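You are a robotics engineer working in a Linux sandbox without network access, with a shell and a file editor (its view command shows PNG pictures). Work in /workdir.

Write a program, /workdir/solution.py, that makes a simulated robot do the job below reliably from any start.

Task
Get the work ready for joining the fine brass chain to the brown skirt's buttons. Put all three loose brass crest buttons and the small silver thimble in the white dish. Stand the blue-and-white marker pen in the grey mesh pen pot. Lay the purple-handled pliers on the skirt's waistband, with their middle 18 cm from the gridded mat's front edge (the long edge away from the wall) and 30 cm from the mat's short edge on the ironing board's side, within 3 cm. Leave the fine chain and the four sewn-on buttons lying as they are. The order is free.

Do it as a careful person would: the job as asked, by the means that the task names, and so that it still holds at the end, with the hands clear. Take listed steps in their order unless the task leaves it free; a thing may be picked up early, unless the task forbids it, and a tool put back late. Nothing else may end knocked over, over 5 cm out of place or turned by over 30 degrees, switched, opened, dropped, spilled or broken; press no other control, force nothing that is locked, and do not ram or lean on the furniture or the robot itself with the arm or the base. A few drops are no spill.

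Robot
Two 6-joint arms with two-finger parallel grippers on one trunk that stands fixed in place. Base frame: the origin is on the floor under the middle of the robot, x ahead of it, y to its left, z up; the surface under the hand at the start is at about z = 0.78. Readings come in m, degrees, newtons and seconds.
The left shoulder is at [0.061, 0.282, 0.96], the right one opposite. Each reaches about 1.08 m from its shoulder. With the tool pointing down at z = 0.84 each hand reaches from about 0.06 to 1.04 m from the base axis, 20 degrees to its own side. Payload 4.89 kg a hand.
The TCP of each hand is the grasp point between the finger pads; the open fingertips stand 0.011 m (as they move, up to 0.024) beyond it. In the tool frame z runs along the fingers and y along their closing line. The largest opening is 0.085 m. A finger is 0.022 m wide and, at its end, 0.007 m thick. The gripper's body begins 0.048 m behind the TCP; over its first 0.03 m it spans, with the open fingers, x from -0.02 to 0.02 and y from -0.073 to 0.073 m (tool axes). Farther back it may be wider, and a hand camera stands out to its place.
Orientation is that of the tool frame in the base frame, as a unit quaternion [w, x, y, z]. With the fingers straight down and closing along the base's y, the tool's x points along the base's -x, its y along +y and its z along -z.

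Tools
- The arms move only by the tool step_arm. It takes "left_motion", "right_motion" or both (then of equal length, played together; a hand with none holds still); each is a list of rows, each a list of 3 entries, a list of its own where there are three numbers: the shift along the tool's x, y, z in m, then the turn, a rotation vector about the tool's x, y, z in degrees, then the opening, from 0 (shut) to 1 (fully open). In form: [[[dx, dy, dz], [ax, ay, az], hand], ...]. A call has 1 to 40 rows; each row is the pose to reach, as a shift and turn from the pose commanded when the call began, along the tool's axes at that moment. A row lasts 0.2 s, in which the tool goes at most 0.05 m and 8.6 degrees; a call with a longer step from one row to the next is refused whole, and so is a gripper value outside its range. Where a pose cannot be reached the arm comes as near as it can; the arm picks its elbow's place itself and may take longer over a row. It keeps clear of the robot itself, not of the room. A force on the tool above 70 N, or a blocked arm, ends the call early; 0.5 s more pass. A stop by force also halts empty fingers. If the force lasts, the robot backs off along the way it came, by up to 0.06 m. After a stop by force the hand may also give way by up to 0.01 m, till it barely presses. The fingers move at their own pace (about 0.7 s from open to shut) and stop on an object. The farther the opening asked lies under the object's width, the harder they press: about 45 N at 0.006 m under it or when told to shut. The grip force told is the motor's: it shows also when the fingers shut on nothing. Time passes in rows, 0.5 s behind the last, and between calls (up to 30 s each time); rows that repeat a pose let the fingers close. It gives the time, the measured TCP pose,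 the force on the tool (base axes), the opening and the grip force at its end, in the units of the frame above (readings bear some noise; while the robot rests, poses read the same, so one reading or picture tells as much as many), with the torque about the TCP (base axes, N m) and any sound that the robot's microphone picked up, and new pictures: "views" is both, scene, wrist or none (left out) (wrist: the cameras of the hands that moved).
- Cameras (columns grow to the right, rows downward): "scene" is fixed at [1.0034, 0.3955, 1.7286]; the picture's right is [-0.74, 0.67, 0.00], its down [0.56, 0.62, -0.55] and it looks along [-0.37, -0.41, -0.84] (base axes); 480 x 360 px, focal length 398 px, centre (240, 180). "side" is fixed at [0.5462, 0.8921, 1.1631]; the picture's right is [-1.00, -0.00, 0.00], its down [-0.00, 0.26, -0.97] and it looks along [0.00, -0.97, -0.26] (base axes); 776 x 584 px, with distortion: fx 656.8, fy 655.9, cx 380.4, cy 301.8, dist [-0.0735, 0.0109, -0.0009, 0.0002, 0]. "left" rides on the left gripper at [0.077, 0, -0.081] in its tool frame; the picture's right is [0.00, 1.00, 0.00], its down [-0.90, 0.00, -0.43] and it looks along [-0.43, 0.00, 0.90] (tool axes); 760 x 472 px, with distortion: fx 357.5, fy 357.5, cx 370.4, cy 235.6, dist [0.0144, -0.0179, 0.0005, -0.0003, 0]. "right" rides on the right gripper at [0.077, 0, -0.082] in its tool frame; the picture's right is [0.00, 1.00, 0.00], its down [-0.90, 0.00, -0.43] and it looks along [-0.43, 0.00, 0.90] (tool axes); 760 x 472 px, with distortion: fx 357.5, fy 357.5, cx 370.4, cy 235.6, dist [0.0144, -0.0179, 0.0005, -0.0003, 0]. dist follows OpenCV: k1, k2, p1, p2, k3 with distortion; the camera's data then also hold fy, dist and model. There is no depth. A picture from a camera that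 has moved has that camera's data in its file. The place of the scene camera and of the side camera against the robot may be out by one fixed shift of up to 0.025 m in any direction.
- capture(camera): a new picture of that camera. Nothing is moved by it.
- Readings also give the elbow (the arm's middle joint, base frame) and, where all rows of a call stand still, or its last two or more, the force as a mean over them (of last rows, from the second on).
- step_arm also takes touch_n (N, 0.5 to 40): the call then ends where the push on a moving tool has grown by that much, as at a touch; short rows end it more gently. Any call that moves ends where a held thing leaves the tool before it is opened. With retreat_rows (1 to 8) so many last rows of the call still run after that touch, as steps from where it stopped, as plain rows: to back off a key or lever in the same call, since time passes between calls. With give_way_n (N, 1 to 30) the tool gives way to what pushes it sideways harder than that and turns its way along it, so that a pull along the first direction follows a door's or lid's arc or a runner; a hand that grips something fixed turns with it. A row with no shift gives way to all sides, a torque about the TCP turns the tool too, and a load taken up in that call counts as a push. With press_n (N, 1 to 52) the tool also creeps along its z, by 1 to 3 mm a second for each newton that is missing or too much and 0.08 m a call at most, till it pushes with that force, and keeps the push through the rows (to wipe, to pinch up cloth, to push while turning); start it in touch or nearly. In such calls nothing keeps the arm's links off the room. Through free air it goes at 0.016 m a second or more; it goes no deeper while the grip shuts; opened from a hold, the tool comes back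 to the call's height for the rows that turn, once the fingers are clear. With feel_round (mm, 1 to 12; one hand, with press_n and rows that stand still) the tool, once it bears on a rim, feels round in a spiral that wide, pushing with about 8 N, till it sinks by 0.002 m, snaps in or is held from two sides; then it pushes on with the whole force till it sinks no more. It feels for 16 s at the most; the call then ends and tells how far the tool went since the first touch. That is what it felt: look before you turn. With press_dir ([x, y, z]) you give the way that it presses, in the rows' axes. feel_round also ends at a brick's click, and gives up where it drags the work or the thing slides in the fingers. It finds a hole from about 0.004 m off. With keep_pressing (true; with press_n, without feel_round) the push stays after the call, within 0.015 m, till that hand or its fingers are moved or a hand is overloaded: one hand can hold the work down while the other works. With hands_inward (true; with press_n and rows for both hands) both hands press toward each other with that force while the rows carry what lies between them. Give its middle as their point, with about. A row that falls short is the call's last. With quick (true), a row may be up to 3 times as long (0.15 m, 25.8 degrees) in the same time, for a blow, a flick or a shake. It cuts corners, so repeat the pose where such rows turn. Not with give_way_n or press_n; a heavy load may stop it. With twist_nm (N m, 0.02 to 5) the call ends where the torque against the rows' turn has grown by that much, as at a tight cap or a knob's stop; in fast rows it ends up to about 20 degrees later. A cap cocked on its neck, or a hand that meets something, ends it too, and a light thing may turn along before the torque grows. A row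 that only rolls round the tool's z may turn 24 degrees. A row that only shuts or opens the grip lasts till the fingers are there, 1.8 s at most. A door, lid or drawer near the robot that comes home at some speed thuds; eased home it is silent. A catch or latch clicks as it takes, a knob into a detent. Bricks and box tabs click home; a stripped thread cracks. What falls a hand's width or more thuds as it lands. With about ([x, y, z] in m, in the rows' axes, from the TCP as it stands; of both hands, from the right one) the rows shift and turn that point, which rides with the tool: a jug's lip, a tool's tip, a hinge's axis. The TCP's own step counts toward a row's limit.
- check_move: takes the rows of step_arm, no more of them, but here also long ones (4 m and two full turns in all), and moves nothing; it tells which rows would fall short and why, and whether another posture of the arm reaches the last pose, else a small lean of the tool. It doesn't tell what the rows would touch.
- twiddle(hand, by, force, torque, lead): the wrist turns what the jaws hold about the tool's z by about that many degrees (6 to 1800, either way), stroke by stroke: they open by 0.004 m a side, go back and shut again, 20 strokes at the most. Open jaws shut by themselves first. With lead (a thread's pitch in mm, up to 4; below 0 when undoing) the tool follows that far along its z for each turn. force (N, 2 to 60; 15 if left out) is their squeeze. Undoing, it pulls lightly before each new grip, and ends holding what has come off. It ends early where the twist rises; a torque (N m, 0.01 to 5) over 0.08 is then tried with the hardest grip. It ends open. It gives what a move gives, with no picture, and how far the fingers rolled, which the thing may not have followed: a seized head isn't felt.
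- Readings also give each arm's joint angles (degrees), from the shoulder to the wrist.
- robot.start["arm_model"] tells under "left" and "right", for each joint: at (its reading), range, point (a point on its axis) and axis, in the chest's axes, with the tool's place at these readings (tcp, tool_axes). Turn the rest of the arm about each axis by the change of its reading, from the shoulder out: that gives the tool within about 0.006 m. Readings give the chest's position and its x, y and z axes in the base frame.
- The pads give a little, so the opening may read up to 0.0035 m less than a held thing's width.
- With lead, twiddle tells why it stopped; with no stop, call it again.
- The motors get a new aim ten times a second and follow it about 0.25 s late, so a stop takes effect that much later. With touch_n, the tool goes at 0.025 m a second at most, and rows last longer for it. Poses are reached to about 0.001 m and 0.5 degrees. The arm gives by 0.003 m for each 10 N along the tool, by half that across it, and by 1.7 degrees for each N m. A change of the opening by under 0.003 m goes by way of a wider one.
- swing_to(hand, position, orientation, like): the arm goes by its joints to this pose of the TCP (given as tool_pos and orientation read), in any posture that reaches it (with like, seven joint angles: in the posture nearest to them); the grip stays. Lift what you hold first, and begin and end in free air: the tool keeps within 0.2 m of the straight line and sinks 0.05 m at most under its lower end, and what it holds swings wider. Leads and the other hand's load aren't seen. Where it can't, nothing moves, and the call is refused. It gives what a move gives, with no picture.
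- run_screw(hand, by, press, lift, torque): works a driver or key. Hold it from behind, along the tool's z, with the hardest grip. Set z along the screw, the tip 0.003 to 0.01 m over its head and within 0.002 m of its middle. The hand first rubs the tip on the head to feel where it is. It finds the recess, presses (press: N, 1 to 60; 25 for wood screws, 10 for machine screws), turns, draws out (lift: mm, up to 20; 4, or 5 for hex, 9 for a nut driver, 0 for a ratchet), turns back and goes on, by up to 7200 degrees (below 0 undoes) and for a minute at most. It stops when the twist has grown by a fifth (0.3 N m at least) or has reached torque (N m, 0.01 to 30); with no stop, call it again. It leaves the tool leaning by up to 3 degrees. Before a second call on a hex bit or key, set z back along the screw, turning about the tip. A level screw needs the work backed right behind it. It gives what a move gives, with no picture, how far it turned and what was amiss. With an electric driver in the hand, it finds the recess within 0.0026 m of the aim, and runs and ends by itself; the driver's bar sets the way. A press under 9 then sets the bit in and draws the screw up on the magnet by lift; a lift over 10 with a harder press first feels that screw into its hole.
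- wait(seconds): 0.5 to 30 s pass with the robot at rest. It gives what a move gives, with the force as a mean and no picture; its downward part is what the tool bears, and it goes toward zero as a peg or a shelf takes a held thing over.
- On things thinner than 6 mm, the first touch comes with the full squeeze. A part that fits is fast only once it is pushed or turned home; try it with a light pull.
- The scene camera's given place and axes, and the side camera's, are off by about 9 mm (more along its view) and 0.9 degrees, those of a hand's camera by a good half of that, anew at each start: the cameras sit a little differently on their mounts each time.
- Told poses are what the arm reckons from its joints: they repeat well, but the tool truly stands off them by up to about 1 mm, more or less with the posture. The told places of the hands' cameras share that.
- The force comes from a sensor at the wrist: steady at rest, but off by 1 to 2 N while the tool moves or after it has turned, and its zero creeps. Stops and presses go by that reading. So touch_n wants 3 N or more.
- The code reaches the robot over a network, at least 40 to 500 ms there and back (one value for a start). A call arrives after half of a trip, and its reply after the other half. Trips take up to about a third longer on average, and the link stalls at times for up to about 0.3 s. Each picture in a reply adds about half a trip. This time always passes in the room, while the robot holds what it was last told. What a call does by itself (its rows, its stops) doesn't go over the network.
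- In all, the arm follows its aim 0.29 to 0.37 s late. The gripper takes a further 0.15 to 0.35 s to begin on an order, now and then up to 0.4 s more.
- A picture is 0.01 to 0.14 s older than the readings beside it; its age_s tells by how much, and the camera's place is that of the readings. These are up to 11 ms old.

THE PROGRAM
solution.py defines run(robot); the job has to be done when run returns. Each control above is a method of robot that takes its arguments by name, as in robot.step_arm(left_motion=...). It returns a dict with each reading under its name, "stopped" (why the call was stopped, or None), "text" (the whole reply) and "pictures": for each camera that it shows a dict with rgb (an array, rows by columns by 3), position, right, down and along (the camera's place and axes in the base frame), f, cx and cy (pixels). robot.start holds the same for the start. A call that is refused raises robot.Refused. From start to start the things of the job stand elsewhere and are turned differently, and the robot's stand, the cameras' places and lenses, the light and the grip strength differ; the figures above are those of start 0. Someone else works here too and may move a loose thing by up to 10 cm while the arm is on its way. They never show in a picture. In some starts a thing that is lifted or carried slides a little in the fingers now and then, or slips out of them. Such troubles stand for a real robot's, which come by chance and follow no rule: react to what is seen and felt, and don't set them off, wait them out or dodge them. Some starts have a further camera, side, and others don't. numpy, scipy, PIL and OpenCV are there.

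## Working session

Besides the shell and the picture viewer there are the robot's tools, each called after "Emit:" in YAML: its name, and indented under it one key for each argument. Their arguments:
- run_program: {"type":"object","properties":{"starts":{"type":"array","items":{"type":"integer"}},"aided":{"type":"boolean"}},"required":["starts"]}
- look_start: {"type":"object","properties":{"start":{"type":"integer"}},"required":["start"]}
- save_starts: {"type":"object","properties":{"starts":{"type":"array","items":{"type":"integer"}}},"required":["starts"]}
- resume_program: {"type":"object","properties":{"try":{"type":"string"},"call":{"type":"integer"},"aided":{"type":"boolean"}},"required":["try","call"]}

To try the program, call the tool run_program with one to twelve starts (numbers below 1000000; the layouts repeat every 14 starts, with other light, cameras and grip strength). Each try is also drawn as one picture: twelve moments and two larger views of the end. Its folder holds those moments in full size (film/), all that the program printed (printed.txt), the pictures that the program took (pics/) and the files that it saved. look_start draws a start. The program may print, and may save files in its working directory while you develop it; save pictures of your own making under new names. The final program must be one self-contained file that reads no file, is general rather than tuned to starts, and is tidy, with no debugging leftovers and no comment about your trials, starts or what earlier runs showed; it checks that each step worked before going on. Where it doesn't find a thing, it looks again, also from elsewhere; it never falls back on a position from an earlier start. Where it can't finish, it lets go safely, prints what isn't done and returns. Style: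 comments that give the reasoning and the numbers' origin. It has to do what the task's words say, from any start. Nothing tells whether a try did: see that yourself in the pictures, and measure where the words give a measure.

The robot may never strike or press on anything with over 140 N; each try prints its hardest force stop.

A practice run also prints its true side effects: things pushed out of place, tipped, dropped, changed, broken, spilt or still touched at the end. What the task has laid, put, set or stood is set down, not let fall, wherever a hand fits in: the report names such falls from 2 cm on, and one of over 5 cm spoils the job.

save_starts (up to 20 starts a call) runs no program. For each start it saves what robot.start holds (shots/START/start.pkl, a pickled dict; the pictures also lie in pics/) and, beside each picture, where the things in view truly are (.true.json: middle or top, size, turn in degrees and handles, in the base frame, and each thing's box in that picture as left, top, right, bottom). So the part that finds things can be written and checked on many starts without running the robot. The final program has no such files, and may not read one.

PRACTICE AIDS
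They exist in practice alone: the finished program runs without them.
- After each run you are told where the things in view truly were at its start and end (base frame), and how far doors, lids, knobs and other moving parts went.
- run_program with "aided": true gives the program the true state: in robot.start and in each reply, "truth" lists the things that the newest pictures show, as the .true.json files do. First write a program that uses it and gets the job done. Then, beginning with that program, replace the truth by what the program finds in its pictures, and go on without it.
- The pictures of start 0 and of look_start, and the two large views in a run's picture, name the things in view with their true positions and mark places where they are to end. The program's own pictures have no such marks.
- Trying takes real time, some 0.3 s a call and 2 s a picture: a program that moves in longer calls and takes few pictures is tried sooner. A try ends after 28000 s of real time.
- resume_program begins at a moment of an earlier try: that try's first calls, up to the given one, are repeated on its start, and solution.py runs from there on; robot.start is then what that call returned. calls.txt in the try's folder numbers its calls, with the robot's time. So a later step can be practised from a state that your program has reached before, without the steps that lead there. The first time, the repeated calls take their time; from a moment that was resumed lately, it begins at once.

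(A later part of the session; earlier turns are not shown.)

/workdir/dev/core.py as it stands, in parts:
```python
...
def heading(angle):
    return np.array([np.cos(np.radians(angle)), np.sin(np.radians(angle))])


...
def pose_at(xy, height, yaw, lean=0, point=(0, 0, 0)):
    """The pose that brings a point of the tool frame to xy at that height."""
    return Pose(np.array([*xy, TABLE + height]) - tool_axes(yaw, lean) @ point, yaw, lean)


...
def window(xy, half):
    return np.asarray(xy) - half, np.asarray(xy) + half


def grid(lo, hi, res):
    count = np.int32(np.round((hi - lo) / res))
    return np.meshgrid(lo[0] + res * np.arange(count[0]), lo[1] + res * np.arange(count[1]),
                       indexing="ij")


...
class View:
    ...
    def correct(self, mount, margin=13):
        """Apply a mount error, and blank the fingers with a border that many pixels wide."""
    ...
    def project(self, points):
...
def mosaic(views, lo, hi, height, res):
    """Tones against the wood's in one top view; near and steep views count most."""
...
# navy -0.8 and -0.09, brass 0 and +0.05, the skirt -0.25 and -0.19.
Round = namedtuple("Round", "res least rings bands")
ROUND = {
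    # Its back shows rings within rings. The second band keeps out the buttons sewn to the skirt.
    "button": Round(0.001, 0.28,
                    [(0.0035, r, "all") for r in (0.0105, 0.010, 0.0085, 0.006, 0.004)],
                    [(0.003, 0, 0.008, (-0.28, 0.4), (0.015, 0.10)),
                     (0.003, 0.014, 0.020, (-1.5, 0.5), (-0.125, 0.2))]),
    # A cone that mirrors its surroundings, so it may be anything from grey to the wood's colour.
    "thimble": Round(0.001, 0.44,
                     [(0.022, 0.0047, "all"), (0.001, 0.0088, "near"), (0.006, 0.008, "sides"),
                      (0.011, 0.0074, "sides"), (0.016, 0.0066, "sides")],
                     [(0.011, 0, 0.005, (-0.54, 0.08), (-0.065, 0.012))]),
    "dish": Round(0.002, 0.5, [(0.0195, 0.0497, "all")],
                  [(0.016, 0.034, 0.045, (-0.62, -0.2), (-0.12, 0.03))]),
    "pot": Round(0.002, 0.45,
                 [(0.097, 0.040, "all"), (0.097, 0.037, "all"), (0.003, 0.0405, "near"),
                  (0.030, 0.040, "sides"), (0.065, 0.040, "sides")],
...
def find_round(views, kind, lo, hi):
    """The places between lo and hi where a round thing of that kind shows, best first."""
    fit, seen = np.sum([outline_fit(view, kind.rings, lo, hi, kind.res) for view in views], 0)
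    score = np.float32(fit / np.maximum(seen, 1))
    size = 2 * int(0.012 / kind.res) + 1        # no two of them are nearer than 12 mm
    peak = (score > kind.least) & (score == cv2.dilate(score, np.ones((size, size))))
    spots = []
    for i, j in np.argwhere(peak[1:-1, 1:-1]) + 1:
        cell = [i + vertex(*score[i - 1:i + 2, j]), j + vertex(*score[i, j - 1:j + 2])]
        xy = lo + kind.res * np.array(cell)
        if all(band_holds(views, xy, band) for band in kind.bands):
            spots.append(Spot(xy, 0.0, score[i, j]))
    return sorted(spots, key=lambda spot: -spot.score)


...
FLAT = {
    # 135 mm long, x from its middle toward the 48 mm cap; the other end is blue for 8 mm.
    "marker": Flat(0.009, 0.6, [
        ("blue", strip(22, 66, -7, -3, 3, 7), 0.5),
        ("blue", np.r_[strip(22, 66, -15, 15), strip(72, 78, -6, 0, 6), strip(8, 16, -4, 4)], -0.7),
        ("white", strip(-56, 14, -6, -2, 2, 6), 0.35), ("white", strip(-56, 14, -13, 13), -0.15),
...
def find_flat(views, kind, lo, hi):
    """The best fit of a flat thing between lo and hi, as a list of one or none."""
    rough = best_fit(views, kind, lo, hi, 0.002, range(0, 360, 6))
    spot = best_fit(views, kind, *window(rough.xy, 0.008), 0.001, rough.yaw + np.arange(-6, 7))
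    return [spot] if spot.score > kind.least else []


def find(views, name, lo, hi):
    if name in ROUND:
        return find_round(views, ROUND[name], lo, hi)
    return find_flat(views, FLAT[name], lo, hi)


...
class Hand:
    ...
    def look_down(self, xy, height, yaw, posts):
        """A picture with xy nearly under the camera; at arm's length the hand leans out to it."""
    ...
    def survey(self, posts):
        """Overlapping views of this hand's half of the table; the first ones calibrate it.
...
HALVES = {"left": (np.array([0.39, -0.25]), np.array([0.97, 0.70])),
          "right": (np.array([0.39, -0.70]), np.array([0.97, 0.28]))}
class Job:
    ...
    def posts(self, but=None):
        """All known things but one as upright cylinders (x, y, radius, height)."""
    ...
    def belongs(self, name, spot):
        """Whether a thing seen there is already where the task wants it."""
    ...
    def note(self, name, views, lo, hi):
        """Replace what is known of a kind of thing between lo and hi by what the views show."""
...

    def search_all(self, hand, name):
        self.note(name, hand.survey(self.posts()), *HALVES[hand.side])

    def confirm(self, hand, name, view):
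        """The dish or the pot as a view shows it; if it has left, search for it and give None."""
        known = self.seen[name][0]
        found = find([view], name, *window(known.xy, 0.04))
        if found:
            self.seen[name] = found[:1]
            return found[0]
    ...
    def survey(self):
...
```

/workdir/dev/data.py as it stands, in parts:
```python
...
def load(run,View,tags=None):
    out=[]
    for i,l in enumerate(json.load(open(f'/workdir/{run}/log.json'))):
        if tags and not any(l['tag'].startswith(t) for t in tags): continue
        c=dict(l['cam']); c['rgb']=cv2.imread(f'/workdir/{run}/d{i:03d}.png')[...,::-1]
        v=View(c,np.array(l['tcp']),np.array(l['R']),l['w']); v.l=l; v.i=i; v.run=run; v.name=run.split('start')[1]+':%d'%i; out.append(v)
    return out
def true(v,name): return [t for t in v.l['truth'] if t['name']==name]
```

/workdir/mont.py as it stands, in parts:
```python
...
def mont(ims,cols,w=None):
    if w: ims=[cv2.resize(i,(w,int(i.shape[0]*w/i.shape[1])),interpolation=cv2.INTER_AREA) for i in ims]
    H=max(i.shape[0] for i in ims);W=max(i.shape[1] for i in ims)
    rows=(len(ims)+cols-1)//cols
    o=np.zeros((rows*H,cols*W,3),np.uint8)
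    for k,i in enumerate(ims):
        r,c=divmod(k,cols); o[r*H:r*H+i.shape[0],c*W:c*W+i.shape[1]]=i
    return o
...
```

```bash
cd /workdir && sed -n 900,1073p dev/core.py
```

```text
        if np.linalg.norm(hand.pose.pos[:2] - end) > 0.08:
            stops[:0] = [pose_at(entry, grip + 0.016, hand.pose.yaw),
                         pose_at(turning, grip + 0.022, yaw)]
        # The band lies 7 mm high; the fingertips stay just off it, so they can't ruck the cloth.
        return (all(hand.travel(stop, self.posts()) for stop in stops)
                and hand.set_down(pose_at(end, tip_reach(hand.width) + 0.008, yaw)))

    def put_marker(self, hand, _):
        foot = hand.load.points[0] + [0, 0, 0.009] @ tool_axes(*hand.load.pose[1:])
        for _ in range(3):
            if not self.seen["pot"] or hand.dropped:
                return False
            xy = self.seen["pot"][0].xy
            # The hand that leans back must not crowd its own shoulder, so try yaws to the side.
            for yaw in (0, 30, -30, 60, -60, 90, -90, 120, -120):
                watch = pose_at(xy + 0.055 * heading(yaw), 0.22, yaw)
                hang = pose_at(xy, POT_RIM + 0.025, yaw, POT_LEAN, foot)
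                if hand.reaches(*hand.route(watch, self.posts()), hang, raised(hang, -0.13)):
                    break
            else:
                return False
            if not hand.travel(watch, self.posts()):
                return False
            pot = self.confirm(hand, "pot", hand.look())
            if not pot or not hand.move(pose_at(pot.xy, POT_RIM + 0.025, yaw, POT_LEAN, foot), 0.025):
                continue
            # Down by touch all the way: the foot must meet the pot's floor, not its rim.
            hand.move(pose_at(pot.xy, -0.008, yaw, POT_LEAN, foot), 0.005, touch=3)
            if (hand.pose.pos + hand.axes @ foot)[2] < TABLE + 0.03:
                self.pot_filled = True
                hand.release(0.08, gap=0.025)
                return True
            if not hand.dropped:
                hand.move(raised(hand.pose, 0.06), 0.02)
        return False

    def put_back(self, hand):
        """Let go safely: a thing still in the hand is set down where it was taken."""
        if hand.load is not None and not hand.dropped:
            hand.travel(raised(hand.load.pose, 0.03), self.posts())
            hand.set_down(hand.load.pose)
        hand.load = None

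    # ------------------------------------------------------------ checking

    def look_in_dish(self, hand):
        """Count the buttons in the dish; gives the view, or None if the dish is gone."""
        for _ in range(2):
            if not self.seen["dish"]:
                break
            view = hand.look_down(self.seen["dish"][0].xy, 0.11, np.clip(hand.pose.yaw, -90, 90),
                                  self.posts())
            dish = self.confirm(hand, "dish", view)
            if dish:
                self.in_dish = [spot.xy - dish.xy
                                for spot in find([view], "button", *window(dish.xy, 0.045))
                                if self.belongs("button", spot)]
                return view
        return None

    def buttons_done(self, hand):
        return self.look_in_dish(hand) is not None and len(self.in_dish) >= BUTTONS

    def thimble_done(self, hand):
        """However it lies, it is the only thing in the dish that is neither smooth nor brass."""
        view = self.look_in_dish(hand)
        if view is None:
            return False
        res, area = 0.001, window(self.seen["dish"][0].xy, 0.04)
        colour, seen = mosaic([view], *area, 0.010, res)
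        x, y = grid(*window((0, 0), 0.04), res)
        bare = seen & (np.hypot(x, y) < 0.036)
        for button in self.in_dish:
            bare &= np.hypot(x - button[0], y - button[1]) > 0.0135
        rough = np.hypot(*edge_field(view.plan(*area, 0.010, res)[0])) > 0.6
        metal = np.float32(bare & rough & (colour[..., 1] < 0.015))
        return cv2.boxFilter(metal, -1, (19, 19)).max() > 0.25

    def pliers_done(self, hand):
        view = hand.look_down(self.pliers_place.xy, 0.18, 0, self.posts())
        found = find([view], "pliers", *window(self.pliers_place.xy, 0.1))
        return bool(found) and self.belongs("pliers", found[0])

    def marker_done(self, hand):
        """Seen from above there is blue in the pot's mouth, and no marker lying beside it."""
        for yaw in (0, 60):
            if not self.seen["pot"]:
                break
            view = hand.look_down(self.seen["pot"][0].xy + 0.03 * heading(yaw), 0.27, yaw,
                                  self.posts())
            pot = self.confirm(hand, "pot", view)
            if pot:
                colour, seen = mosaic([view], *window(pot.xy, 0.05), POT_RIM, 0.001)
                blue = (paints(colour)["blue"] * seen > 0.6).sum()      # mm2; its end has 300
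                if blue > 60 and not find([view], "marker", *window(pot.xy, 0.12)):
                    return True
        return False

    # ------------------------------------------------------------ the steps

    def carry_out(self, hand, name, take, put, done, tries):
        """Take and put things of one kind until a look shows the step done."""
        failures = searches = 0
        for _ in range(tries):
            if not self.seen[name]:
                if done(hand):
                    return True
                if searches == 2:
                    return False
                searches += 1
                self.search_all(hand, name)
            elif take(hand, self.seen[name][0], failures):
                failures, self.seen[name] = 0, self.seen[name][1:]
                if not put(hand, name):
                    self.put_back(hand)
                    self.search_near(hand, name, hand.pose.pos[:2])
            else:
                failures += 1
                if failures % 5 == 0:           # give the others their turn
                    self.seen[name] = self.seen[name][1:] + self.seen[name][:1]
        return not self.seen[name] and done(hand)

    def has_goal(self, hand, goal):
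        """Whether the place that a step needs is known, after a second survey if need be."""
        if goal == "mat":
            self.pliers_place = self.pliers_place or find_pliers_place(hand.survey(self.posts()))
            return self.pliers_place is not None
        if not self.seen[goal]:
            self.search_all(hand, goal)
        return bool(self.seen[goal])

    def run(self, undone):
        """The thimble follows the flat buttons and the marker follows the pliers, so that
        nothing tall is in a hand's way. Each step is checked once more after all the others."""
        steps = [(self.left, "button", "dish", self.take_button, self.put_in_dish,
                  self.buttons_done, 30),
                 (self.left, "thimble", "dish", self.take_thimble, self.put_in_dish,
                  self.thimble_done, 10),
                 (self.right, "pliers", "mat", self.take_pliers, self.put_pliers,
                  self.pliers_done, 10),
                 (self.right, "marker", "pot", self.take_marker, self.put_marker,
                  self.marker_done, 10)]
        self.survey()
        working = self.left
        for hand, name, goal, *actions in steps + steps[::-1]:
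            if hand is not working:
                working.park(self.posts())
                working = hand
            undone.add(name)
            if self.has_goal(hand, goal) and self.carry_out(hand, name, *actions):
                undone.discard(name)
        working.park(self.posts())


STEPS = {"button": "all three loose buttons in the dish", "thimble": "the thimble in the dish",
         "pliers": "the pliers on the waistband", "marker": "the marker in the pen pot"}


def run(robot):
    job, undone = Job(robot), set(STEPS)
    try:
        job.run(undone)
    except robot.Refused as refusal:
        print("The robot refused to go on:", refusal)
        for hand in (job.left, job.right):
            try:
                job.put_back(hand)
                hand.park(job.posts())
            except robot.Refused:
                print(f"The {hand.side} hand could not be cleared.")
    for name in sorted(undone):
        print("Not done, or not seen to be done:", STEPS[name])
    if not undone:
        print("All done and checked.")
```

View /workdir/start0/pics/000_scene.png

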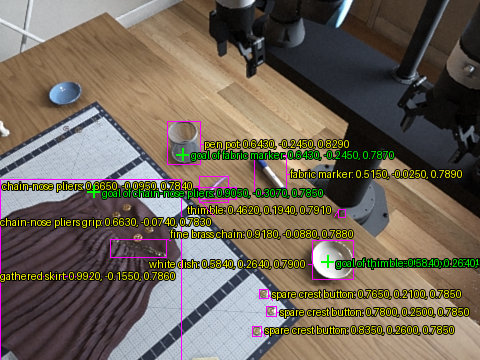

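```bash
cd /workdir && cat > dev/t_pot.py <<'E'
import sys,time; sys.path[:0]=['dev','.']
from core import *; from data import *
import core
CAL=pickle.load(open('dev/cal2.pkl','rb'))
def band(views,xy,height,inner,outer):
    res=outer/12
    colour, seen = mosaic(views, *window(xy, outer), height, res)
    x, y = grid(*window((0, 0), outer), res)
    inside = seen & (np.hypot(x, y) >= inner) & (np.hypot(x, y) <= outer)
    return colour[inside].mean(0) if inside.any() else np.zeros(3)
for r in RUNS:
    V=load(r,View)
    for v in V: v.correct(CAL[r,v.l['side']][0]); v.wood=CAL[r,v.l['side']][1]
    vs=V[5:10]; T=np.array([t['centre'][:2] for v in vs for t in true(v,'pen pot')])
    for s in find(vs,'pot',*HALVES['right']):
        e=np.linalg.norm(T-s.xy,axis=1).min()
        print(r[-7:],'T' if e<.01 else 'F','%.2f'%s.score,np.round(s.xy,2),np.round(band(vs,s.xy,.097,0,.028),2),np.round(band(vs,s.xy,.097,.035,.04),2))
    for v in V:
        if v.l['tag'] in('near pot','pot held','stood'):
            t=true(v,'pen pot')
            if not t: print('none'); continue
            c=np.array(t[0]['centre'][:2]); f=find([v],'pot',*window(c,.04))
            print('    ',v.l['tag'],['%.2f(%.1f)'%(s.score,1000*np.linalg.norm(s.xy-c)) for s in f],np.round(band([v],c,.097,0,.028),2))
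E
python dev/t_pot.py
```

```text
_start1 T 0.74 [ 0.62 -0.46] [-0.31 -0.04 -0.08] [-0.43 -0.05 -0.15]
_start1 F 0.61 [0.48 0.13] [-0.44 -0.02  0.41] [-0.37 -0.02  0.33]
     pot held ['0.56(3.5)'] [-0.46 -0.05 -0.19]
     pot held [] [-0.49 -0.04  0.14]
     stood [] [-0.68 -0.05  0.02]
     stood ['0.68(1.9)'] [-0.57 -0.06 -0.18]
_start6 T 0.72 [ 0.63 -0.15] [-0.46 -0.06 -0.11] [-0.36 -0.05 -0.08]
_start6 F 0.68 [0.49 0.11] [-0.38 -0.04  0.21] [-0.36 -0.05  0.22]
_start6 F 0.45 [ 0.76 -0.59] [-0.94 -0.02 -0.26] [-0.34 -0.02 -0.51]
     pot held [] [-0.49 -0.06  0.07]
     pot held [] [-0.45 -0.05  0.09]
     stood ['0.52(2.7)'] [-0.63 -0.07 -0.03]
     stood ['0.63(0.8)'] [-0.51 -0.07 -0.2 ]
_start2 T 0.70 [ 0.62 -0.42] [-0.31 -0.05 -0.15] [-0.29 -0.05 -0.17]
_start2 F 0.65 [ 0.76 -0.62] [-0.76 -0.04 -0.03] [-0.14 -0.03 -0.4 ]
     near pot ['0.74(0.9)'] [-0.4  -0.06 -0.04]
     pot held ['0.47(4.3)'] [-0.35 -0.05 -0.01]
     pot held [] [-0.75 -0.08 -0.12]
     stood ['0.63(0.4)'] [-0.45 -0.06 -0.09]
_start3 T 0.77 [ 0.51 -0.37] [-0.27 -0.05 -0.4 ] [-0.32 -0.06 -0.24]
_start4 T 0.72 [ 0.65 -0.32] [-0.17 -0.02 -0.24] [-0.39 -0.05 -0.23]
_start4 F 0.58 [ 0.76 -0.63] [-0.93 -0.03 -0.1 ] [-0.25 -0.02 -0.5 ]
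_start4 F 0.50 [0.57 0.21] [-0.45 -0.04  0.38] [-0.44 -0.04  0.39]
     near pot ['0.81(2.3)'] [-0.51 -0.06 -0.13]
     pot held [] [-0.61 -0.07  0.05]
     pot held [] [-1.32 -0.1  -0.25]
     stood ['0.71(1.9)'] [-0.57 -0.06 -0.13]
_start5 T 0.75 [ 0.61 -0.24] [-0.2  -0.04 -0.19] [-0.31 -0.05 -0.16]
_start5 F 0.60 [0.49 0.03] [-0.39 -0.04  0.32] [-0.31 -0.04  0.22]
     near pot ['0.81(0.1)'] [-0.42 -0.06 -0.15]
     pot held [] [-0.4  -0.06 -0.14]
     pot held [] [-0.93 -0.09 -0.37]
     stood ['0.68(2.5)'] [-0.46 -0.06 -0.14]
_start7 T 0.76 [ 0.51 -0.37] [-0.22 -0.03 -0.16] [-0.35 -0.05 -0.16]
_start7 F 0.59 [ 0.72 -0.63] [-0.83 -0.04 -0.25] [-0.19 -0.03 -0.58]
     near pot ['0.79(1.1)'] [-0.46 -0.06 -0.25]
     pot held ['0.47(2.8)'] [-0.44 -0.06  0.1 ]
     pot held [] [-0.65 -0.07 -0.09]
     stood ['0.68(1.2)'] [-0.5  -0.06 -0.1 ]
_start8 T 0.77 [ 0.49 -0.1 ] [-0.46 -0.05 -0.  ] [-0.42 -0.05 -0.06]
_start8 F 0.48 [0.59 0.11] [-0.43 -0.04  0.48] [-0.37 -0.04  0.4 ]
_start8 F 0.46 [ 0.76 -0.59] [-0.91 -0.04 -0.29] [-0.17 -0.04 -0.59]
     near pot ['0.82(0.1)'] [-0.52 -0.05  0.07]
     pot held [] [-0.69 -0.08 -0.23]
     pot held [] [-1.02 -0.09 -0.43]
     stood ['0.72(1.4)'] [-0.52 -0.06 -0.15]
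_start9 T 0.76 [ 0.59 -0.28] [-0.07 -0.02 -0.15] [-0.34 -0.06 -0.21]
_start9 F 0.67 [ 0.76 -0.63] [-0.87 -0.05 -0.15] [-0.31 -0.05 -0.44]
     near pot ['0.76(0.5)'] [-0.47 -0.07 -0.07]
     pot held [] [-0.45 -0.07  0.08]
     pot held [] [-0.6  -0.09 -0.02]
     stood ['0.68(2.5)'] [-0.51 -0.08 -0.14]
start10 T 0.75 [ 0.43 -0.18] [-0.27 -0.04 -0.21] [-0.4  -0.05 -0.14]
start10 F 0.65 [ 0.72 -0.63] [-0.97 -0.03 -0.18] [-0.33 -0.04 -0.52]
start10 F 0.60 [0.5  0.07] [-0.38 -0.03  0.25] [-0.33 -0.04  0.2 ]
     near pot ['0.75(0.4)'] [-0.51 -0.06  0.03]
     near pot ['0.76(0.4)'] [-0.51 -0.06  0.03]
     pot held [] [-0.47 -0.05  0.27]
     pot held [] [-0.56 -0.07  0.11]
     stood ['0.62(1.5)'] [-0.51 -0.06 -0.11]
start11 T 0.72 [ 0.62 -0.53] [-0.53 -0.06 -0.06] [-0.47 -0.06 -0.15]
start11 F 0.59 [0.51 0.03] [-0.41 -0.03  0.36] [-0.35 -0.03  0.35]
     near pot ['0.80(2.0)'] [-0.43 -0.06 -0.32]
     pot held ['0.50(3.8)'] [-0.43 -0.06 -0.32]
     pot held [] [-0.59 -0.06  0.33]
     stood ['0.70(0.5)'] [-0.54 -0.07 -0.15]
start12 T 0.68 [ 0.55 -0.49] [-0.36 -0.05 -0.09] [-0.4  -0.05 -0.11]
start12 F 0.63 [0.55 0.05] [-0.41 -0.03  0.45] [-0.35 -0.03  0.36]
     near pot ['0.76(0.1)'] [-0.43 -0.06 -0.23]
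     pot held ['0.53(2.8)'] [-0.39 -0.06 -0.2 ]
     pot held [] [-0.76 -0.09 -0.13]
     stood ['0.65(0.9)'] [-0.52 -0.07 -0.17]
start13 T 0.73 [ 0.55 -0.21] [-0.22 -0.03 -0.24] [-0.39 -0.05 -0.19]
start13 F 0.57 [0.56 0.09] [-0.45 -0.06  0.51] [-0.37 -0.05  0.35]
start14 T 0.78 [ 0.64 -0.24] [-0.25 -0.04 -0.22] [-0.35 -0.05 -0.23]
start14 F 0.64 [ 0.76 -0.63] [-0.88 -0.04 -0.21] [-0.18 -0.04 -0.58]
start14 F 0.53 [0.55 0.18] [-0.41 -0.03  0.44] [-0.36 -0.04  0.39]
     near pot ['0.79(0.6)'] [-0.48 -0.05 -0.13]
     pot held [] [-0.46 -0.05 -0.07]
     pot held [] [-0.74 -0.08 -0.3 ]
     stood ['0.63(2.6)'] [-0.51 -0.06 -0.18]
```

```bash
cd /workdir && cat > dev/t_th.py <<'E'
import sys,time; sys.path[:0]=['dev','.']
from core import *; from data import *
import core
CAL=pickle.load(open('dev/cal2.pkl','rb'))
def band(views,xy,height,inner,outer):
    res=outer/12
    colour, seen = mosaic(views, *window(xy, outer), height, res)
    x, y = grid(*window((0, 0), outer), res)
    inside = seen & (np.hypot(x, y) >= inner) & (np.hypot(x, y) <= outer)
    return colour[inside].mean(0) if inside.any() else np.zeros(3)
K=ROUND['thimble']._replace(least=0.3)
for r in RUNS:
    V=load(r,View)
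    for v in V: v.correct(CAL[r,v.l['side']][0]); v.wood=CAL[r,v.l['side']][1]
    vs=V[:5]; T=np.array([t['centre'][:2] for v in vs for t in true(v,'thimble')])
    o=[]
    for s in find_round(vs,K,*HALVES['left'])[:4]:
        e=np.linalg.norm(T-s.xy,axis=1).min()
        o.append(('T' if e<.01 else 'F')+'%.2f@%.2f,%.2f'%(s.score,*s.xy))
    raw=find_round(vs,K._replace(bands=[],least=.1),*window(T[0],.005))
    print(r[-7:],o,'raw',['%.2f'%s.score for s in raw],np.round(band(vs,T[0],.011,0,.005),3),np.round(T[0],2))
E
python dev/t_th.py
```

```text
_start1 ['T0.52@0.65,0.22', 'F0.30@0.46,0.70'] raw ['0.52'] [-0.32  -0.043 -0.18 ] [0.65 0.22]
_start6 ['T0.52@0.69,0.22', 'F0.30@0.58,-0.03'] raw ['0.52'] [-0.41  -0.054 -0.099] [0.69 0.22]
_start2 ['T0.58@0.53,0.53', 'F0.39@0.72,-0.23', 'F0.31@0.46,0.68', 'F0.30@0.46,0.66'] raw ['0.58'] [-0.217 -0.025 -0.289] [0.53 0.53]
_start3 ['T0.60@0.69,0.48', 'F0.33@0.72,-0.21', 'F0.32@0.46,-0.14', 'F0.31@0.96,0.48'] raw ['0.60'] [-0.081 -0.01  -0.411] [0.69 0.48]
_start4 ['T0.53@0.59,0.07', 'F0.36@0.45,0.68', 'F0.31@0.72,-0.16'] raw ['0.53'] [-0.347 -0.045 -0.142] [0.59 0.07]
_start5 ['T0.53@0.69,0.23', 'F0.34@0.45,0.68', 'F0.33@0.72,-0.23'] raw ['0.53'] [-0.203 -0.028 -0.224] [0.69 0.23]
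_start7 ['T0.59@0.53,0.50', 'F0.38@0.59,-0.00', 'F0.34@0.94,0.42', 'F0.33@0.58,0.00'] raw ['0.59'] [-0.192 -0.029 -0.278] [0.53 0.5 ]
_start8 ['T0.58@0.68,0.54', 'F0.34@0.45,-0.13', 'F0.33@0.45,-0.11', 'F0.32@0.46,-0.17'] raw ['0.58'] [-0.024 -0.006 -0.529] [0.68 0.54]
_start9 ['T0.63@0.57,0.44', 'F0.37@0.45,0.68'] raw ['0.63'] [-0.283 -0.047 -0.106] [0.57 0.44]
start10 ['T0.48@0.56,0.28', 'F0.31@0.93,0.40'] raw ['0.48'] [-0.278 -0.031 -0.214] [0.56 0.28]
start11 ['T0.40@0.62,0.18', 'F0.32@0.93,0.37', 'F0.31@0.41,-0.18'] raw ['0.40'] [-0.249 -0.026 -0.181] [0.62 0.18]
start12 ['T0.56@0.53,0.38', 'F0.36@0.58,-0.08', 'F0.32@0.41,0.63', 'F0.31@0.39,0.58'] raw ['0.56'] [-0.242 -0.019 -0.129] [0.53 0.38]
start13 ['T0.56@0.48,0.35'] raw ['0.56'] [-0.108 -0.013 -0.281] [0.48 0.35]
start14 ['T0.56@0.46,0.19', 'F0.34@0.46,0.67', 'F0.31@0.46,-0.19'] raw ['0.56'] [-0.229 -0.025 -0.493] [0.46 0.19]
```

```bash
cd /workdir && cat > dev/t_th2.py <<'E'
import sys,time; sys.path[:0]=['dev','.']
from core import *; from data import *; from mont import mont
CAL=pickle.load(open('dev/cal2.pkl','rb'))
ims=[]
for r in ('runs/013_start11','runs/013_start10','runs/013_start9'):
    V=load(r,View)
    for v in V: v.correct(CAL[r,v.l['side']][0]); v.wood=CAL[r,v.l['side']][1]
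    T=np.array([t['centre'] for v in V[:5] for t in true(v,'thimble')])[0]
    for v in V[:5]+[v for v in V if 'thimble' in v.l['tag']][:2]:
        u,w=np.int32(v.project(T)); P=cv2.copyMakeBorder(v.rgb,200,200,200,200,0)
        k=60 if 'low' in v.l['tag'] else 30
        c=P[max(w+200-k,0):w+200+k,max(u+200-k,0):u+200+k]
        c=cv2.resize(c,(200,200),interpolation=cv2.INTER_CUBIC)[...,::-1].copy() if c.size else np.zeros((200,200,3),np.uint8)
        f=find_round([v],ROUND['thimble']._replace(bands=[],least=.0),*window(T[:2],.005))
        cv2.putText(c,'%.2f'%(f[0].score if f else 0),(3,15),0,.5,(0,255,255),1); ims.append(c)
cv2.imwrite('v/a.png',mont(ims,7))
E
python dev/t_th2.py; cat dev/collect2.py | head -80
```

```text
import numpy as np, cv2, json
from scipy.spatial.transform import Rotation as Rot
def axes(yaw,lean=0.):
    return Rot.from_euler('z',yaw,degrees=True).as_matrix()@np.diag([-1.,1,-1])@Rot.from_euler('y',lean,degrees=True).as_matrix()
def hd(a): return np.array([np.cos(np.radians(a)),np.sin(np.radians(a)),0])
LOG=[]; KNOWN={}
class Hand:
    def __init__(s,robot,side):
        s.robot=robot;s.side=side;s.r=robot.start;s.ask=.0853;s.yaw=s.lean=0.;s.held=None
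    @property
    def p(s): return np.array(s.r[s.side+'_tool_pos'])
    @property
    def R(s):
        w,x,y,z=s.r[s.side+'_orientation'];return Rot.from_quat([x,y,z,w]).as_matrix()
    @property
    def w(s): return s.r[s.side+'_grip_width']
    def move(s,p=None,yaw=None,lean=None,step=.045,**kw):
        p=s.p if p is None else np.array(p,float); yaw=s.yaw if yaw is None else yaw; lean=s.lean if lean is None else lean
        for rep in range(4):
            R0=s.R; y0=s.yaw+(np.degrees(np.arctan2(-R0[0,1],R0[1,1]))-s.yaw+180)%360-180; l0=np.degrees(np.arctan2(-R0[:,2]@hd(y0),-R0[2,2]))
            n=int(np.ceil(1.5*max(np.linalg.norm(p-s.p)/step,np.hypot(yaw-y0,lean-l0)/8,.5)))
            t=np.arange(1,n+1)/n; f=(t if kw else t*t*(3-2*t))[:40]
            rows=[[(R0.T@(p-s.p)*k).tolist(),Rot.from_matrix(R0.T@axes(y0+k*(yaw-y0),l0+k*(lean-l0))).as_rotvec(degrees=True).tolist(),min(1,s.ask/.0853)] for k in f]
            s.r=s.robot.step_arm(**{s.side+'_motion':rows},**kw); s.yaw,s.lean=y0+f[-1]*(yaw-y0),lean; watch(s)
            st=s.r['stopped'] or ''
            if st and 'as much as was asked' not in st: print('STOP',st[:70],s.r['time'],s.held,[l for l in s.r['text'].split('\n') if 'sound' in l])
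            if 'left the tool' in st or (n>40 and not st): continue
            if not kw and np.linalg.norm(s.p-p)>.004: print('SHORT',p,s.p)
            break
        s.yaw=yaw; return s.r
    def grip(s,w):
        s.ask=w; s.r=s.robot.step_arm(**{s.side+'_motion':[[[0,0,0],[0,0,0],min(1,w/.0853)]]}); watch(s)
    def pic(s,tag):
        c=s.robot.capture(camera=s.side); P=c['pictures'][s.side]; s.r['truth']=c['truth']; watch(s)
        k=len(LOG); cv2.imwrite('d%03d.png'%k,P['rgb'][...,::-1])
        LOG.append(dict(tag=tag,side=s.side,tcp=s.p.tolist(),R=s.R.tolist(),w=s.w,yaw=s.yaw,lean=s.lean,held=s.held,truth=c['truth'],cam={a:np.asarray(b).tolist() for a,b in P.items() if a not in('rgb','model')}))
        json.dump(LOG,open('log.json','w'))
NAMES=('spare crest button','thimble','white dish','pen pot','fabric marker','chain-nose pliers','chain-nose pliers grip')
def watch(s):
    for n in NAMES:
        T=[t for t in s.r['truth'] if t['name']==n]
        if n not in KNOWN: KNOWN[n]=T; continue
        free=list(range(len(KNOWN[n])))
        for t in sorted(T,key=lambda t:min(np.linalg.norm(np.subtract(t['centre'],o['centre'])) for o in KNOWN[n])):
            i=min(free,key=lambda i:np.linalg.norm(np.subtract(t['centre'],KNOWN[n][i]['centre']))); free.remove(i); o=KNOWN[n][i]
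            d=np.linalg.norm(np.subtract(t['centre'],o['centre']))
            if d>.012 and not (s.held and n.startswith(s.held)): print('MOVED',n,o['centre'],o.get('yaw'),'->',t['centre'],t.get('yaw'),t.get('tilt'),'t',s.r['time'],'tcp',s.p)
            KNOWN[n][i]=t
    if s.held:
        t=min(KNOWN[s.held],key=lambda t:np.linalg.norm(np.array(t['centre'])-s.p)); rel=s.R.T@(np.array(t['centre'])-s.p)
        if s.rel is None: s.rel=rel
        elif np.linalg.norm(rel-s.rel)>.003 and np.linalg.norm(s.rel)<.09: print('SLID',s.held[:9],np.round(s.rel*1000),np.round(rel*1000),t['centre'],t['yaw'],t['tilt'],'w',s.w,'t',s.r['time']); s.rel=rel
def C(n,i=0): return np.array(KNOWN[n][i]['centre'])
def take(H,n): H.held=n; H.rel=None; watch(H)
B='spare crest button'; OUT=[]
def pick_small(H,n,i,yaw,lean):
    for a in range(5):
        b=C(n,i); y=yaw+(0,34,-11,56,-34)[a]; tip=axes(y,lean)@[-.011*np.sign(lean),0,.024]; p=np.array([*b[:2],.782])-tip+hd(y)*.0007*np.sign(lean)
        H.ask=.034 if n==B else .04; H.move([*p[:2],.88],y,lean)
        if a==0: H.pic('near '+n)
        if np.linalg.norm(C(n,i)-b)>.003: continue
        H.move([*p[:2],.82 if n==B else .835])
        if a==0: H.pic('low '+n)
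        if np.linalg.norm(C(n,i)-b)>.003: H.move([*b[:2],.86]); continue
        if n=='thimble': H.move([*b[:2],.812],step=.004,touch_n=4); H.grip(.012); ok=H.w>.014
        else:
            H.move(p-[0,0,.008],step=.003,touch_n=4); H.move(H.p+[0,0,.0011])
            for w in (.0255,.022,.016): H.grip(w)
            ok=H.w>.0195; OUT.append('%s%d%s'%('w' if b[2]<.7845 else 'm',lean,'-+'[ok]))
        if ok:
            H.dz=H.p[2]-KNOWN[n][i]['foot_top_z'][0]; H.off=H.R.T@(b-H.p); take(H,n); H.move(H.p+[0,0,.032],step=.015); return
        H.grip(.034); H.move([*b[:2],.86])
def put_small(H,q,z):
    p=q-H.R@H.off; H.move([*p[:2],H.p[2]],step=.03); H.move([*p[:2],z+H.dz+.015]); r=H.move([*p[:2],z+H.dz],step=.003,touch_n=3)
    H.held=None; H.grip(H.w+.006); H.move([*p[:2],.86],step=.02)
def run(robot):
    START=min([t['centre'] for t in robot.start['truth'] if t['name']=='spare crest button'])
    L,Rr=Hand(robot,'left'),Hand(robot,'right'); watch(L)
    rng=np.random.default_rng(int(abs(L.p[0])*1e4))
    Rr.move([.33,-.55,1.15])
```

View /workdir/v/a.png

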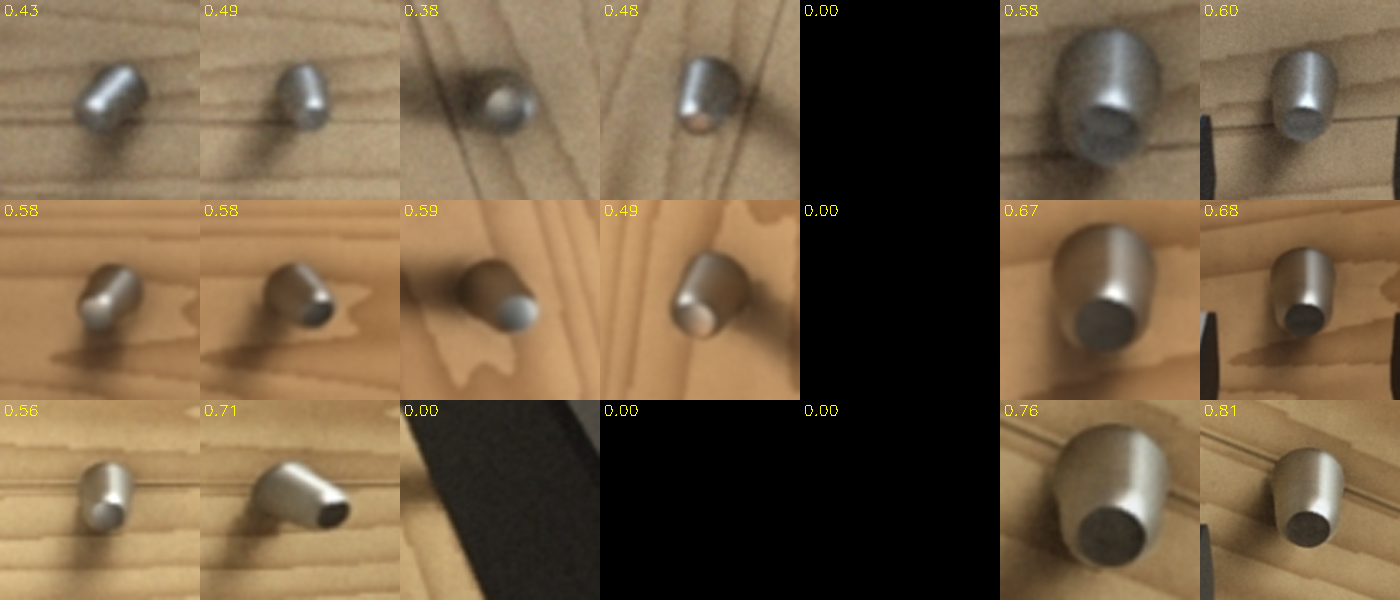

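```bash
cd /workdir && python - <<'E'
import re
s=open('dev/core.py').read()
s=s.replace('''Round = namedtuple("Round", "res least rings bands")''','''# In a single view a low wide rim looks like a high narrow one, so dish and pot want two views.
Round = namedtuple("Round", "res least views rings bands")''')
s=s.replace('Round(0.001, 0.28,\n','Round(0.001, 0.28, 1,\n').replace('Round(0.001, 0.44,\n','Round(0.001, 0.44, 1,\n')
s=s.replace('Round(0.002, 0.5, [','Round(0.002, 0.5, 2, [').replace('Round(0.002, 0.45,\n','Round(0.002, 0.45, 2,\n')
s=s.replace("score = np.float32(fit / np.maximum(seen, 1))","score = np.float32(fit / np.maximum(seen, min(kind.views, len(views))))")
s=s.replace('''def find(views, name, lo, hi):
    if name in ROUND:
        return find_round(views, ROUND[name], lo, hi)
    return find_flat(views, FLAT[name], lo, hi)
''','''def find(views, name, lo, hi, strictness=1.0):
    search, kind = (find_round, ROUND[name]) if name in ROUND else (find_flat, FLAT[name])
    return search(views, kind._replace(least=strictness * kind.least), lo, hi)
''')
s=s.replace('''    def search_all(self, hand, name):
        self.note(name, hand.survey(self.posts()), *HALVES[hand.side])
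''','''    def search_all(self, hand, name):
        """Survey the hand's half anew; if nothing shows for sure, go closer to what may be it."""
        views = hand.survey(self.posts())
        self.note(name, views, *HALVES[hand.side])
        for spot in find(views, name, *HALVES[hand.side], strictness=0.65)[:4]:
            if not self.seen[name] and not self.belongs(name, spot):
                view = hand.look_down(spot.xy, 0.13, 0, self.posts())
                self.note(name, [view], *window(spot.xy, 0.02))
''')
s=s.replace('''                watch = pose_at(xy + 0.055 * heading(yaw), 0.22, yaw)
''','''                # The marker hangs under the camera, so the pot is looked at from beside it.
                watch = pose_at(xy + 0.04 * heading(yaw) + 0.07 * heading(yaw - 90), 0.22, yaw)
''')
open('dev/core.py','w').write(s)
E
cat > dev/t_chk.py <<'E'
import sys,time; sys.path[:0]=['dev','.']
from core import *; from data import *
CAL=pickle.load(open('dev/cal2.pkl','rb')); B='spare crest button'
class R: start={}
for r in RUNS:
    V=load(r,View)
    for v in V: v.correct(CAL[r,v.l['side']][0]); v.wood=CAL[r,v.l['side']][1]
    o=[]
    o.append('pot '+' '.join('%.2f'%s.score for s in find(V[5:10],'pot',*HALVES['right'],.7)))
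    o.append('dish '+' '.join('%.2f'%s.score for s in find(V[:5],'dish',*HALVES['left'],.7)))
    s=find(V[:5],'tipped thimble',*HALVES['left'],0)[0]; T=np.array([t['centre'][:2] for v in V[:5] for t in true(v,'thimble')])[0]
    o.append('tip %.2f %s'%(s.score,'T' if np.linalg.norm(s.xy-T)<.02 else np.round(s.xy,2)))
    for v in V:
        tg=v.l['tag']
        if tg.startswith('dish') and true(v,'white dish'):
            c=np.array(true(v,'white dish')[0]['centre'][:2]); f=find([v],'dish',*window(c,.04),.5)
            o.append('%s:%s'%(tg[:6],','.join('%.2f(%.1f)'%(s.score,1000*np.linalg.norm(s.xy-c)) for s in f)))
    print(r[-7:],' | '.join(o))
E
python dev/t_chk.py; sed -n 80,140p dev/collect2.py
```

```text
_start1 pot 0.74 0.34 | dish 0.91 | tip 0.86 [ 0.48 -0.11] | dish:0.86(1.8) | dish:0.87(2.0) | dish:0.86(1.9) | dish:0.85(1.9) | dish:0.84(2.2) | dish:0.85(2.2) | dish:0.86(1.8) | dish:0.86(1.9) | dish:0.86(2.0) | dish:0.88(1.9) | dish:0.86(2.0) | dish:0.71(2.0) | dish e:0.94(2.0) | dish e:0.89(1.2),0.52(23.9)
_start6 pot 0.72 0.36 0.34 | dish 0.94 | tip 0.87 [ 0.66 -0.01] | dish:0.92(2.6) | dish:0.89(2.6) | dish:0.89(3.0) | dish:0.88(3.0) | dish:0.85(3.3) | dish:0.87(2.9) | dish:0.86(3.2) | dish:0.88(3.1) | dish:0.77(2.2),0.37(23.2) | dish:0.73(2.7) | dish e:0.95(2.5) | dish e:0.93(2.2)
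_start2 pot 0.70 0.34 | dish 0.92 | tip 0.86 [ 0.63 -0.16] | dish:0.70(1.4) | dish:0.68(1.6) | dish:0.67(1.5) | dish:0.69(1.0) | dish e:0.92(1.3) | dish e:0.93(1.4)
_start3 pot 0.77 | dish 0.89 | tip 0.86 [ 0.64 -0.13] | dish:0.70(1.5) | dish:0.72(1.5) | dish:0.71(1.5) | dish:0.70(1.1) | dish e:0.87(1.5) | dish e:0.87(1.4)
_start4 pot 0.72 | dish 0.96 0.46 | tip 0.86 [ 0.52 -0.21] | dish:0.70(1.4),0.32(25.6) | dish:0.70(1.4),0.31(25.1) | dish:0.68(1.1),0.26(28.0) | dish:0.70(0.6) | dish e:0.90(0.8),0.54(24.7) | dish e:0.90(1.0),0.53(25.0)
_start5 pot 0.75 0.34 | dish 0.94 | tip 0.79 [ 0.68 -0.18] | dish:0.76(2.3) | dish:0.69(2.0) | dish:0.71(2.1) | dish:0.71(2.0) | dish:0.69(2.0) | dish e:0.87(1.6) | dish e:0.91(2.0)
_start7 pot 0.76 | dish 0.94 | tip 0.86 [0.53 0.04] | dish:0.69(0.6) | dish:0.72(0.8) | dish:0.72(0.2) | dish:0.70(0.5) | dish:0.69(1.1) | dish e:0.93(1.0) | dish e:0.94(1.1)
_start8 pot 0.77 0.35 | dish 0.94 0.39 | tip 1.00 [0.94 0.49] | dish:0.69(1.6),0.32(25.3) | dish:0.71(1.5) | dish:0.69(1.9) | dish:0.69(1.8) | dish:0.72(2.1) | dish e:0.91(1.5) | dish e:0.91(1.6)
_start9 pot 0.76 0.37 | dish 0.92 | tip 0.79 T | dish:0.75(2.1) | dish:0.74(2.0) | dish:0.72(1.4) | dish:0.73(1.6) | dish:0.70(1.7) | dish e:0.95(1.3) | dish e:0.94(1.2)
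start10 pot 0.75 0.33 | dish 0.95 | tip 0.64 [ 0.53 -0.09] | dish:0.72(1.9) | dish:0.71(1.7) | dish:0.74(2.4) | dish:0.71(1.7) | dish:0.77(2.0) | dish e:0.96(1.7) | dish e:0.96(1.3)
start11 pot 0.37 | dish 0.95 | tip 0.83 [ 0.57 -0.16] | dish:0.72(1.9) | dish:0.72(2.1) | dish:0.75(1.7) | dish:0.71(1.2) | dish e:0.94(1.3) | dish e:0.93(1.4)
start12 pot 0.41 | dish 0.95 | tip 0.68 [ 0.54 -0.11] | dish:0.69(1.4) | dish:0.73(1.5) | dish:0.70(1.3) | dish:0.69(1.9) | dish e:0.93(1.5) | dish e:0.91(1.3)
start13 pot 0.73 | dish 0.94 | tip 0.86 [ 0.52 -0.12] | dish:0.73(2.1) | dish:0.72(1.8) | dish:0.70(1.6) | dish:0.67(2.8) | dish e:0.91(2.4) | dish e:0.91(2.1)
start14 pot 0.78 0.35 | dish 0.93 | tip 0.76 [0.91 0.4 ] | dish:0.69(0.8) | dish:0.68(1.1) | dish:0.69(1.1),0.26(24.8) | dish:0.68(1.4) | dish:0.70(1.1) | dish e:0.91(1.0),0.53(21.5) | dish e:0.91(1.0),0.45(22.8)
    Rr.move([.33,-.55,1.15])
    for H,s in ((L,1),(Rr,-1)):
        for p,yaw,lean in (((.50,.42,1.06),0,0),((.50,.10,1.06),0,0),((.66,.20,1.0),70,12),((.66,.36,1.0),-70,-10),((.76,.26 if s>0 else .46,1.0),0,0)):
            H.move([p[0],s*p[1],p[2]],s*yaw,lean); H.pic('survey')
        H.move([.33,s*.55,1.15],0,0)
    for k,(n,i) in enumerate([(B,0),(B,1),(B,2),('thimble',0)]):
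        b=C(n,i); L.move([*b[:2],.93],-20)
        for rep in range(4):
            pick_small(L,n,i,rng.uniform(-60,30),(10,-10)[rng.integers(2)] if k<3 else 0)
            if L.held is None: continue
            if k in(1,3) and rep==0:
                for _ in range(99):
                    q=np.array([START[0]-rng.uniform(.08,.22),START[1]+rng.uniform(-.1,.15),.78]) if k==1 else np.array([START[0]+rng.uniform(-.04,.05),START[1]+rng.uniform(-.15,.05),.78])
                    if k==3 or min(np.linalg.norm((q-C(m))[:2])-r for m,r in (('white dish',.1),('thimble',.06),('fabric marker',.11),('chain-nose pliers',.11)))>0: break
                put_small(L,q,.783); L.ask=.0853; L.move([q[0]-.03,q[1]+.05,1.0],0,0); L.pic('far moved '+n); continue
            d=C('white dish'); L.move([d[0]+.015,d[1],L.p[2]],0,step=.03); L.pic('dish')
            if L.w<L.ask+.0015: L.held=None; OUT.append('lost'); L.move(L.p+[0,0,.12]); L.pic('lost'); continue
            d=C('white dish'); put_small(L,d+hd(45+(0,180,90,270)[k])*.016,.784+(.003 if k<3 else .001)); break
    d=C('white dish'); L.ask=.0853
    for yaw in (0,60): L.move(d+hd(yaw)*.05+[0,0,.09],yaw,10); L.pic('dish end')
    L.move([.33,.55,1.15],0,0); print(*OUT)
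    H=Rr; n='chain-nose pliers'
    for rep in range(4):
        t=KNOWN[n][0]; b=C(n); yaw=t['yaw']-8; g=b+axes(t['yaw'])@[-.015,.0065,0]
        H.move([*g[:2],.96],yaw,0); H.pic('near pliers'); H.ask=.045; H.move([*g[:2],.85]); H.pic('low pliers')
        if np.linalg.norm(C(n)-b)>.003: H.move([*g[:2],.96]); continue
        H.move([*g[:2],.82]); H.move([*g[:2],.795],step=.004,touch_n=4); H.move(H.p+[0,0,.0025]); H.grip(.018); z0=H.p[2]; take(H,n)
        H.move([*g[:2],.84],step=.02); H.pic('held pliers')
        goal=np.array([START[0]+.14,START[1]-.517,0])
        H.move([goal[0]-.08,g[1]-.03,.84],step=.03); H.move([goal[0]-.08,goal[1],.84],step=.03); H.move([goal[0],goal[1]-.008,.84],-90,step=.03); H.pic('held pliers')
        if H.w<H.ask+.002: H.held=None; print('lost'); H.move(H.p+[0,0,.15],0); H.pic('lost'); continue
        r=H.move([goal[0],goal[1]-.008,z0+.004],step=.004,touch_n=3); H.held=None; H.grip(.036); H.move(H.p+[0,0,.1],step=.02); H.ask=.0853
        H.move([goal[0]-.01,goal[1],.96],0); H.pic('laid pliers'); break
    n='fabric marker'
    for rep in range(4):
        t=KNOWN[n][0]; c=C(n); yaw=t['yaw']; pot=C('pen pot')
        az=np.degrees(np.arctan2(c[1]+.42,c[0]-.06))-10
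        if abs((yaw-az+180)%360-180)>150 or np.linalg.norm((c+hd(yaw)*.1-pot)[:2])<.11: yaw+=180
        yaw=(yaw-az+180)%360-180+az; u=hd(yaw); R=axes(yaw,30)
        H.move([pot[0]+.06,pot[1],1.0],0,10); H.pic('near pot')
        H.move([c[0]+.03,c[1],.98],0,0); H.pic('near marker')
        tcp=c+u*.047-R[:,2]*.017; tcp[2]=.8078
        H.ask=.04; H.move([*tcp[:2],.98],yaw,30); H.move(tcp+[0,0,.04]); H.pic('pre marker')
        if np.linalg.norm(C(n)-c)>.003: H.move([*tcp[:2],.98]); continue
        H.move(tcp,step=.005,touch_n=4); H.grip(0); foot=H.R.T@(C(n)-u*.0675-H.p); take(H,n); H.pic('held marker')
        H.move(tcp+[0,0,.2],step=.03)
        y2=np.degrees(np.arctan2(pot[1]+.42,pot[0]-.06))
        H.move([pot[0]+.03,pot[1]+.03,1.04],y2,0,step=.03); H.pic('pot held'); pot=C('pen pot')
        R=axes(y2,-48); f=np.array([*pot[:2],.90])
        H.move(f-R@foot,y2,-48,step=.03); H.pic('pot held')
        if H.w<.01: H.held=None; print('lost'); H.move([.6,-.25,1.08],0,0); H.pic('lost'); continue
        pot=C('pen pot'); f=np.array([*pot[:2],.90]); H.move(f-R@foot); f[2]=.81; H.move(f-R@foot,step=.02); f[2]=.775; H.move(f-R@foot,step=.003,touch_n=3); H.pic('in pot')
        H.held=None; H.grip(.045); H.move(H.p-R[:,2]*.08,step=.02); H.ask=.0853; H.move([pot[0]+.03,pot[1],1.05],y2,0); H.pic('stood'); break
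    H.move([.33,-.55,1.15],0,0)
```

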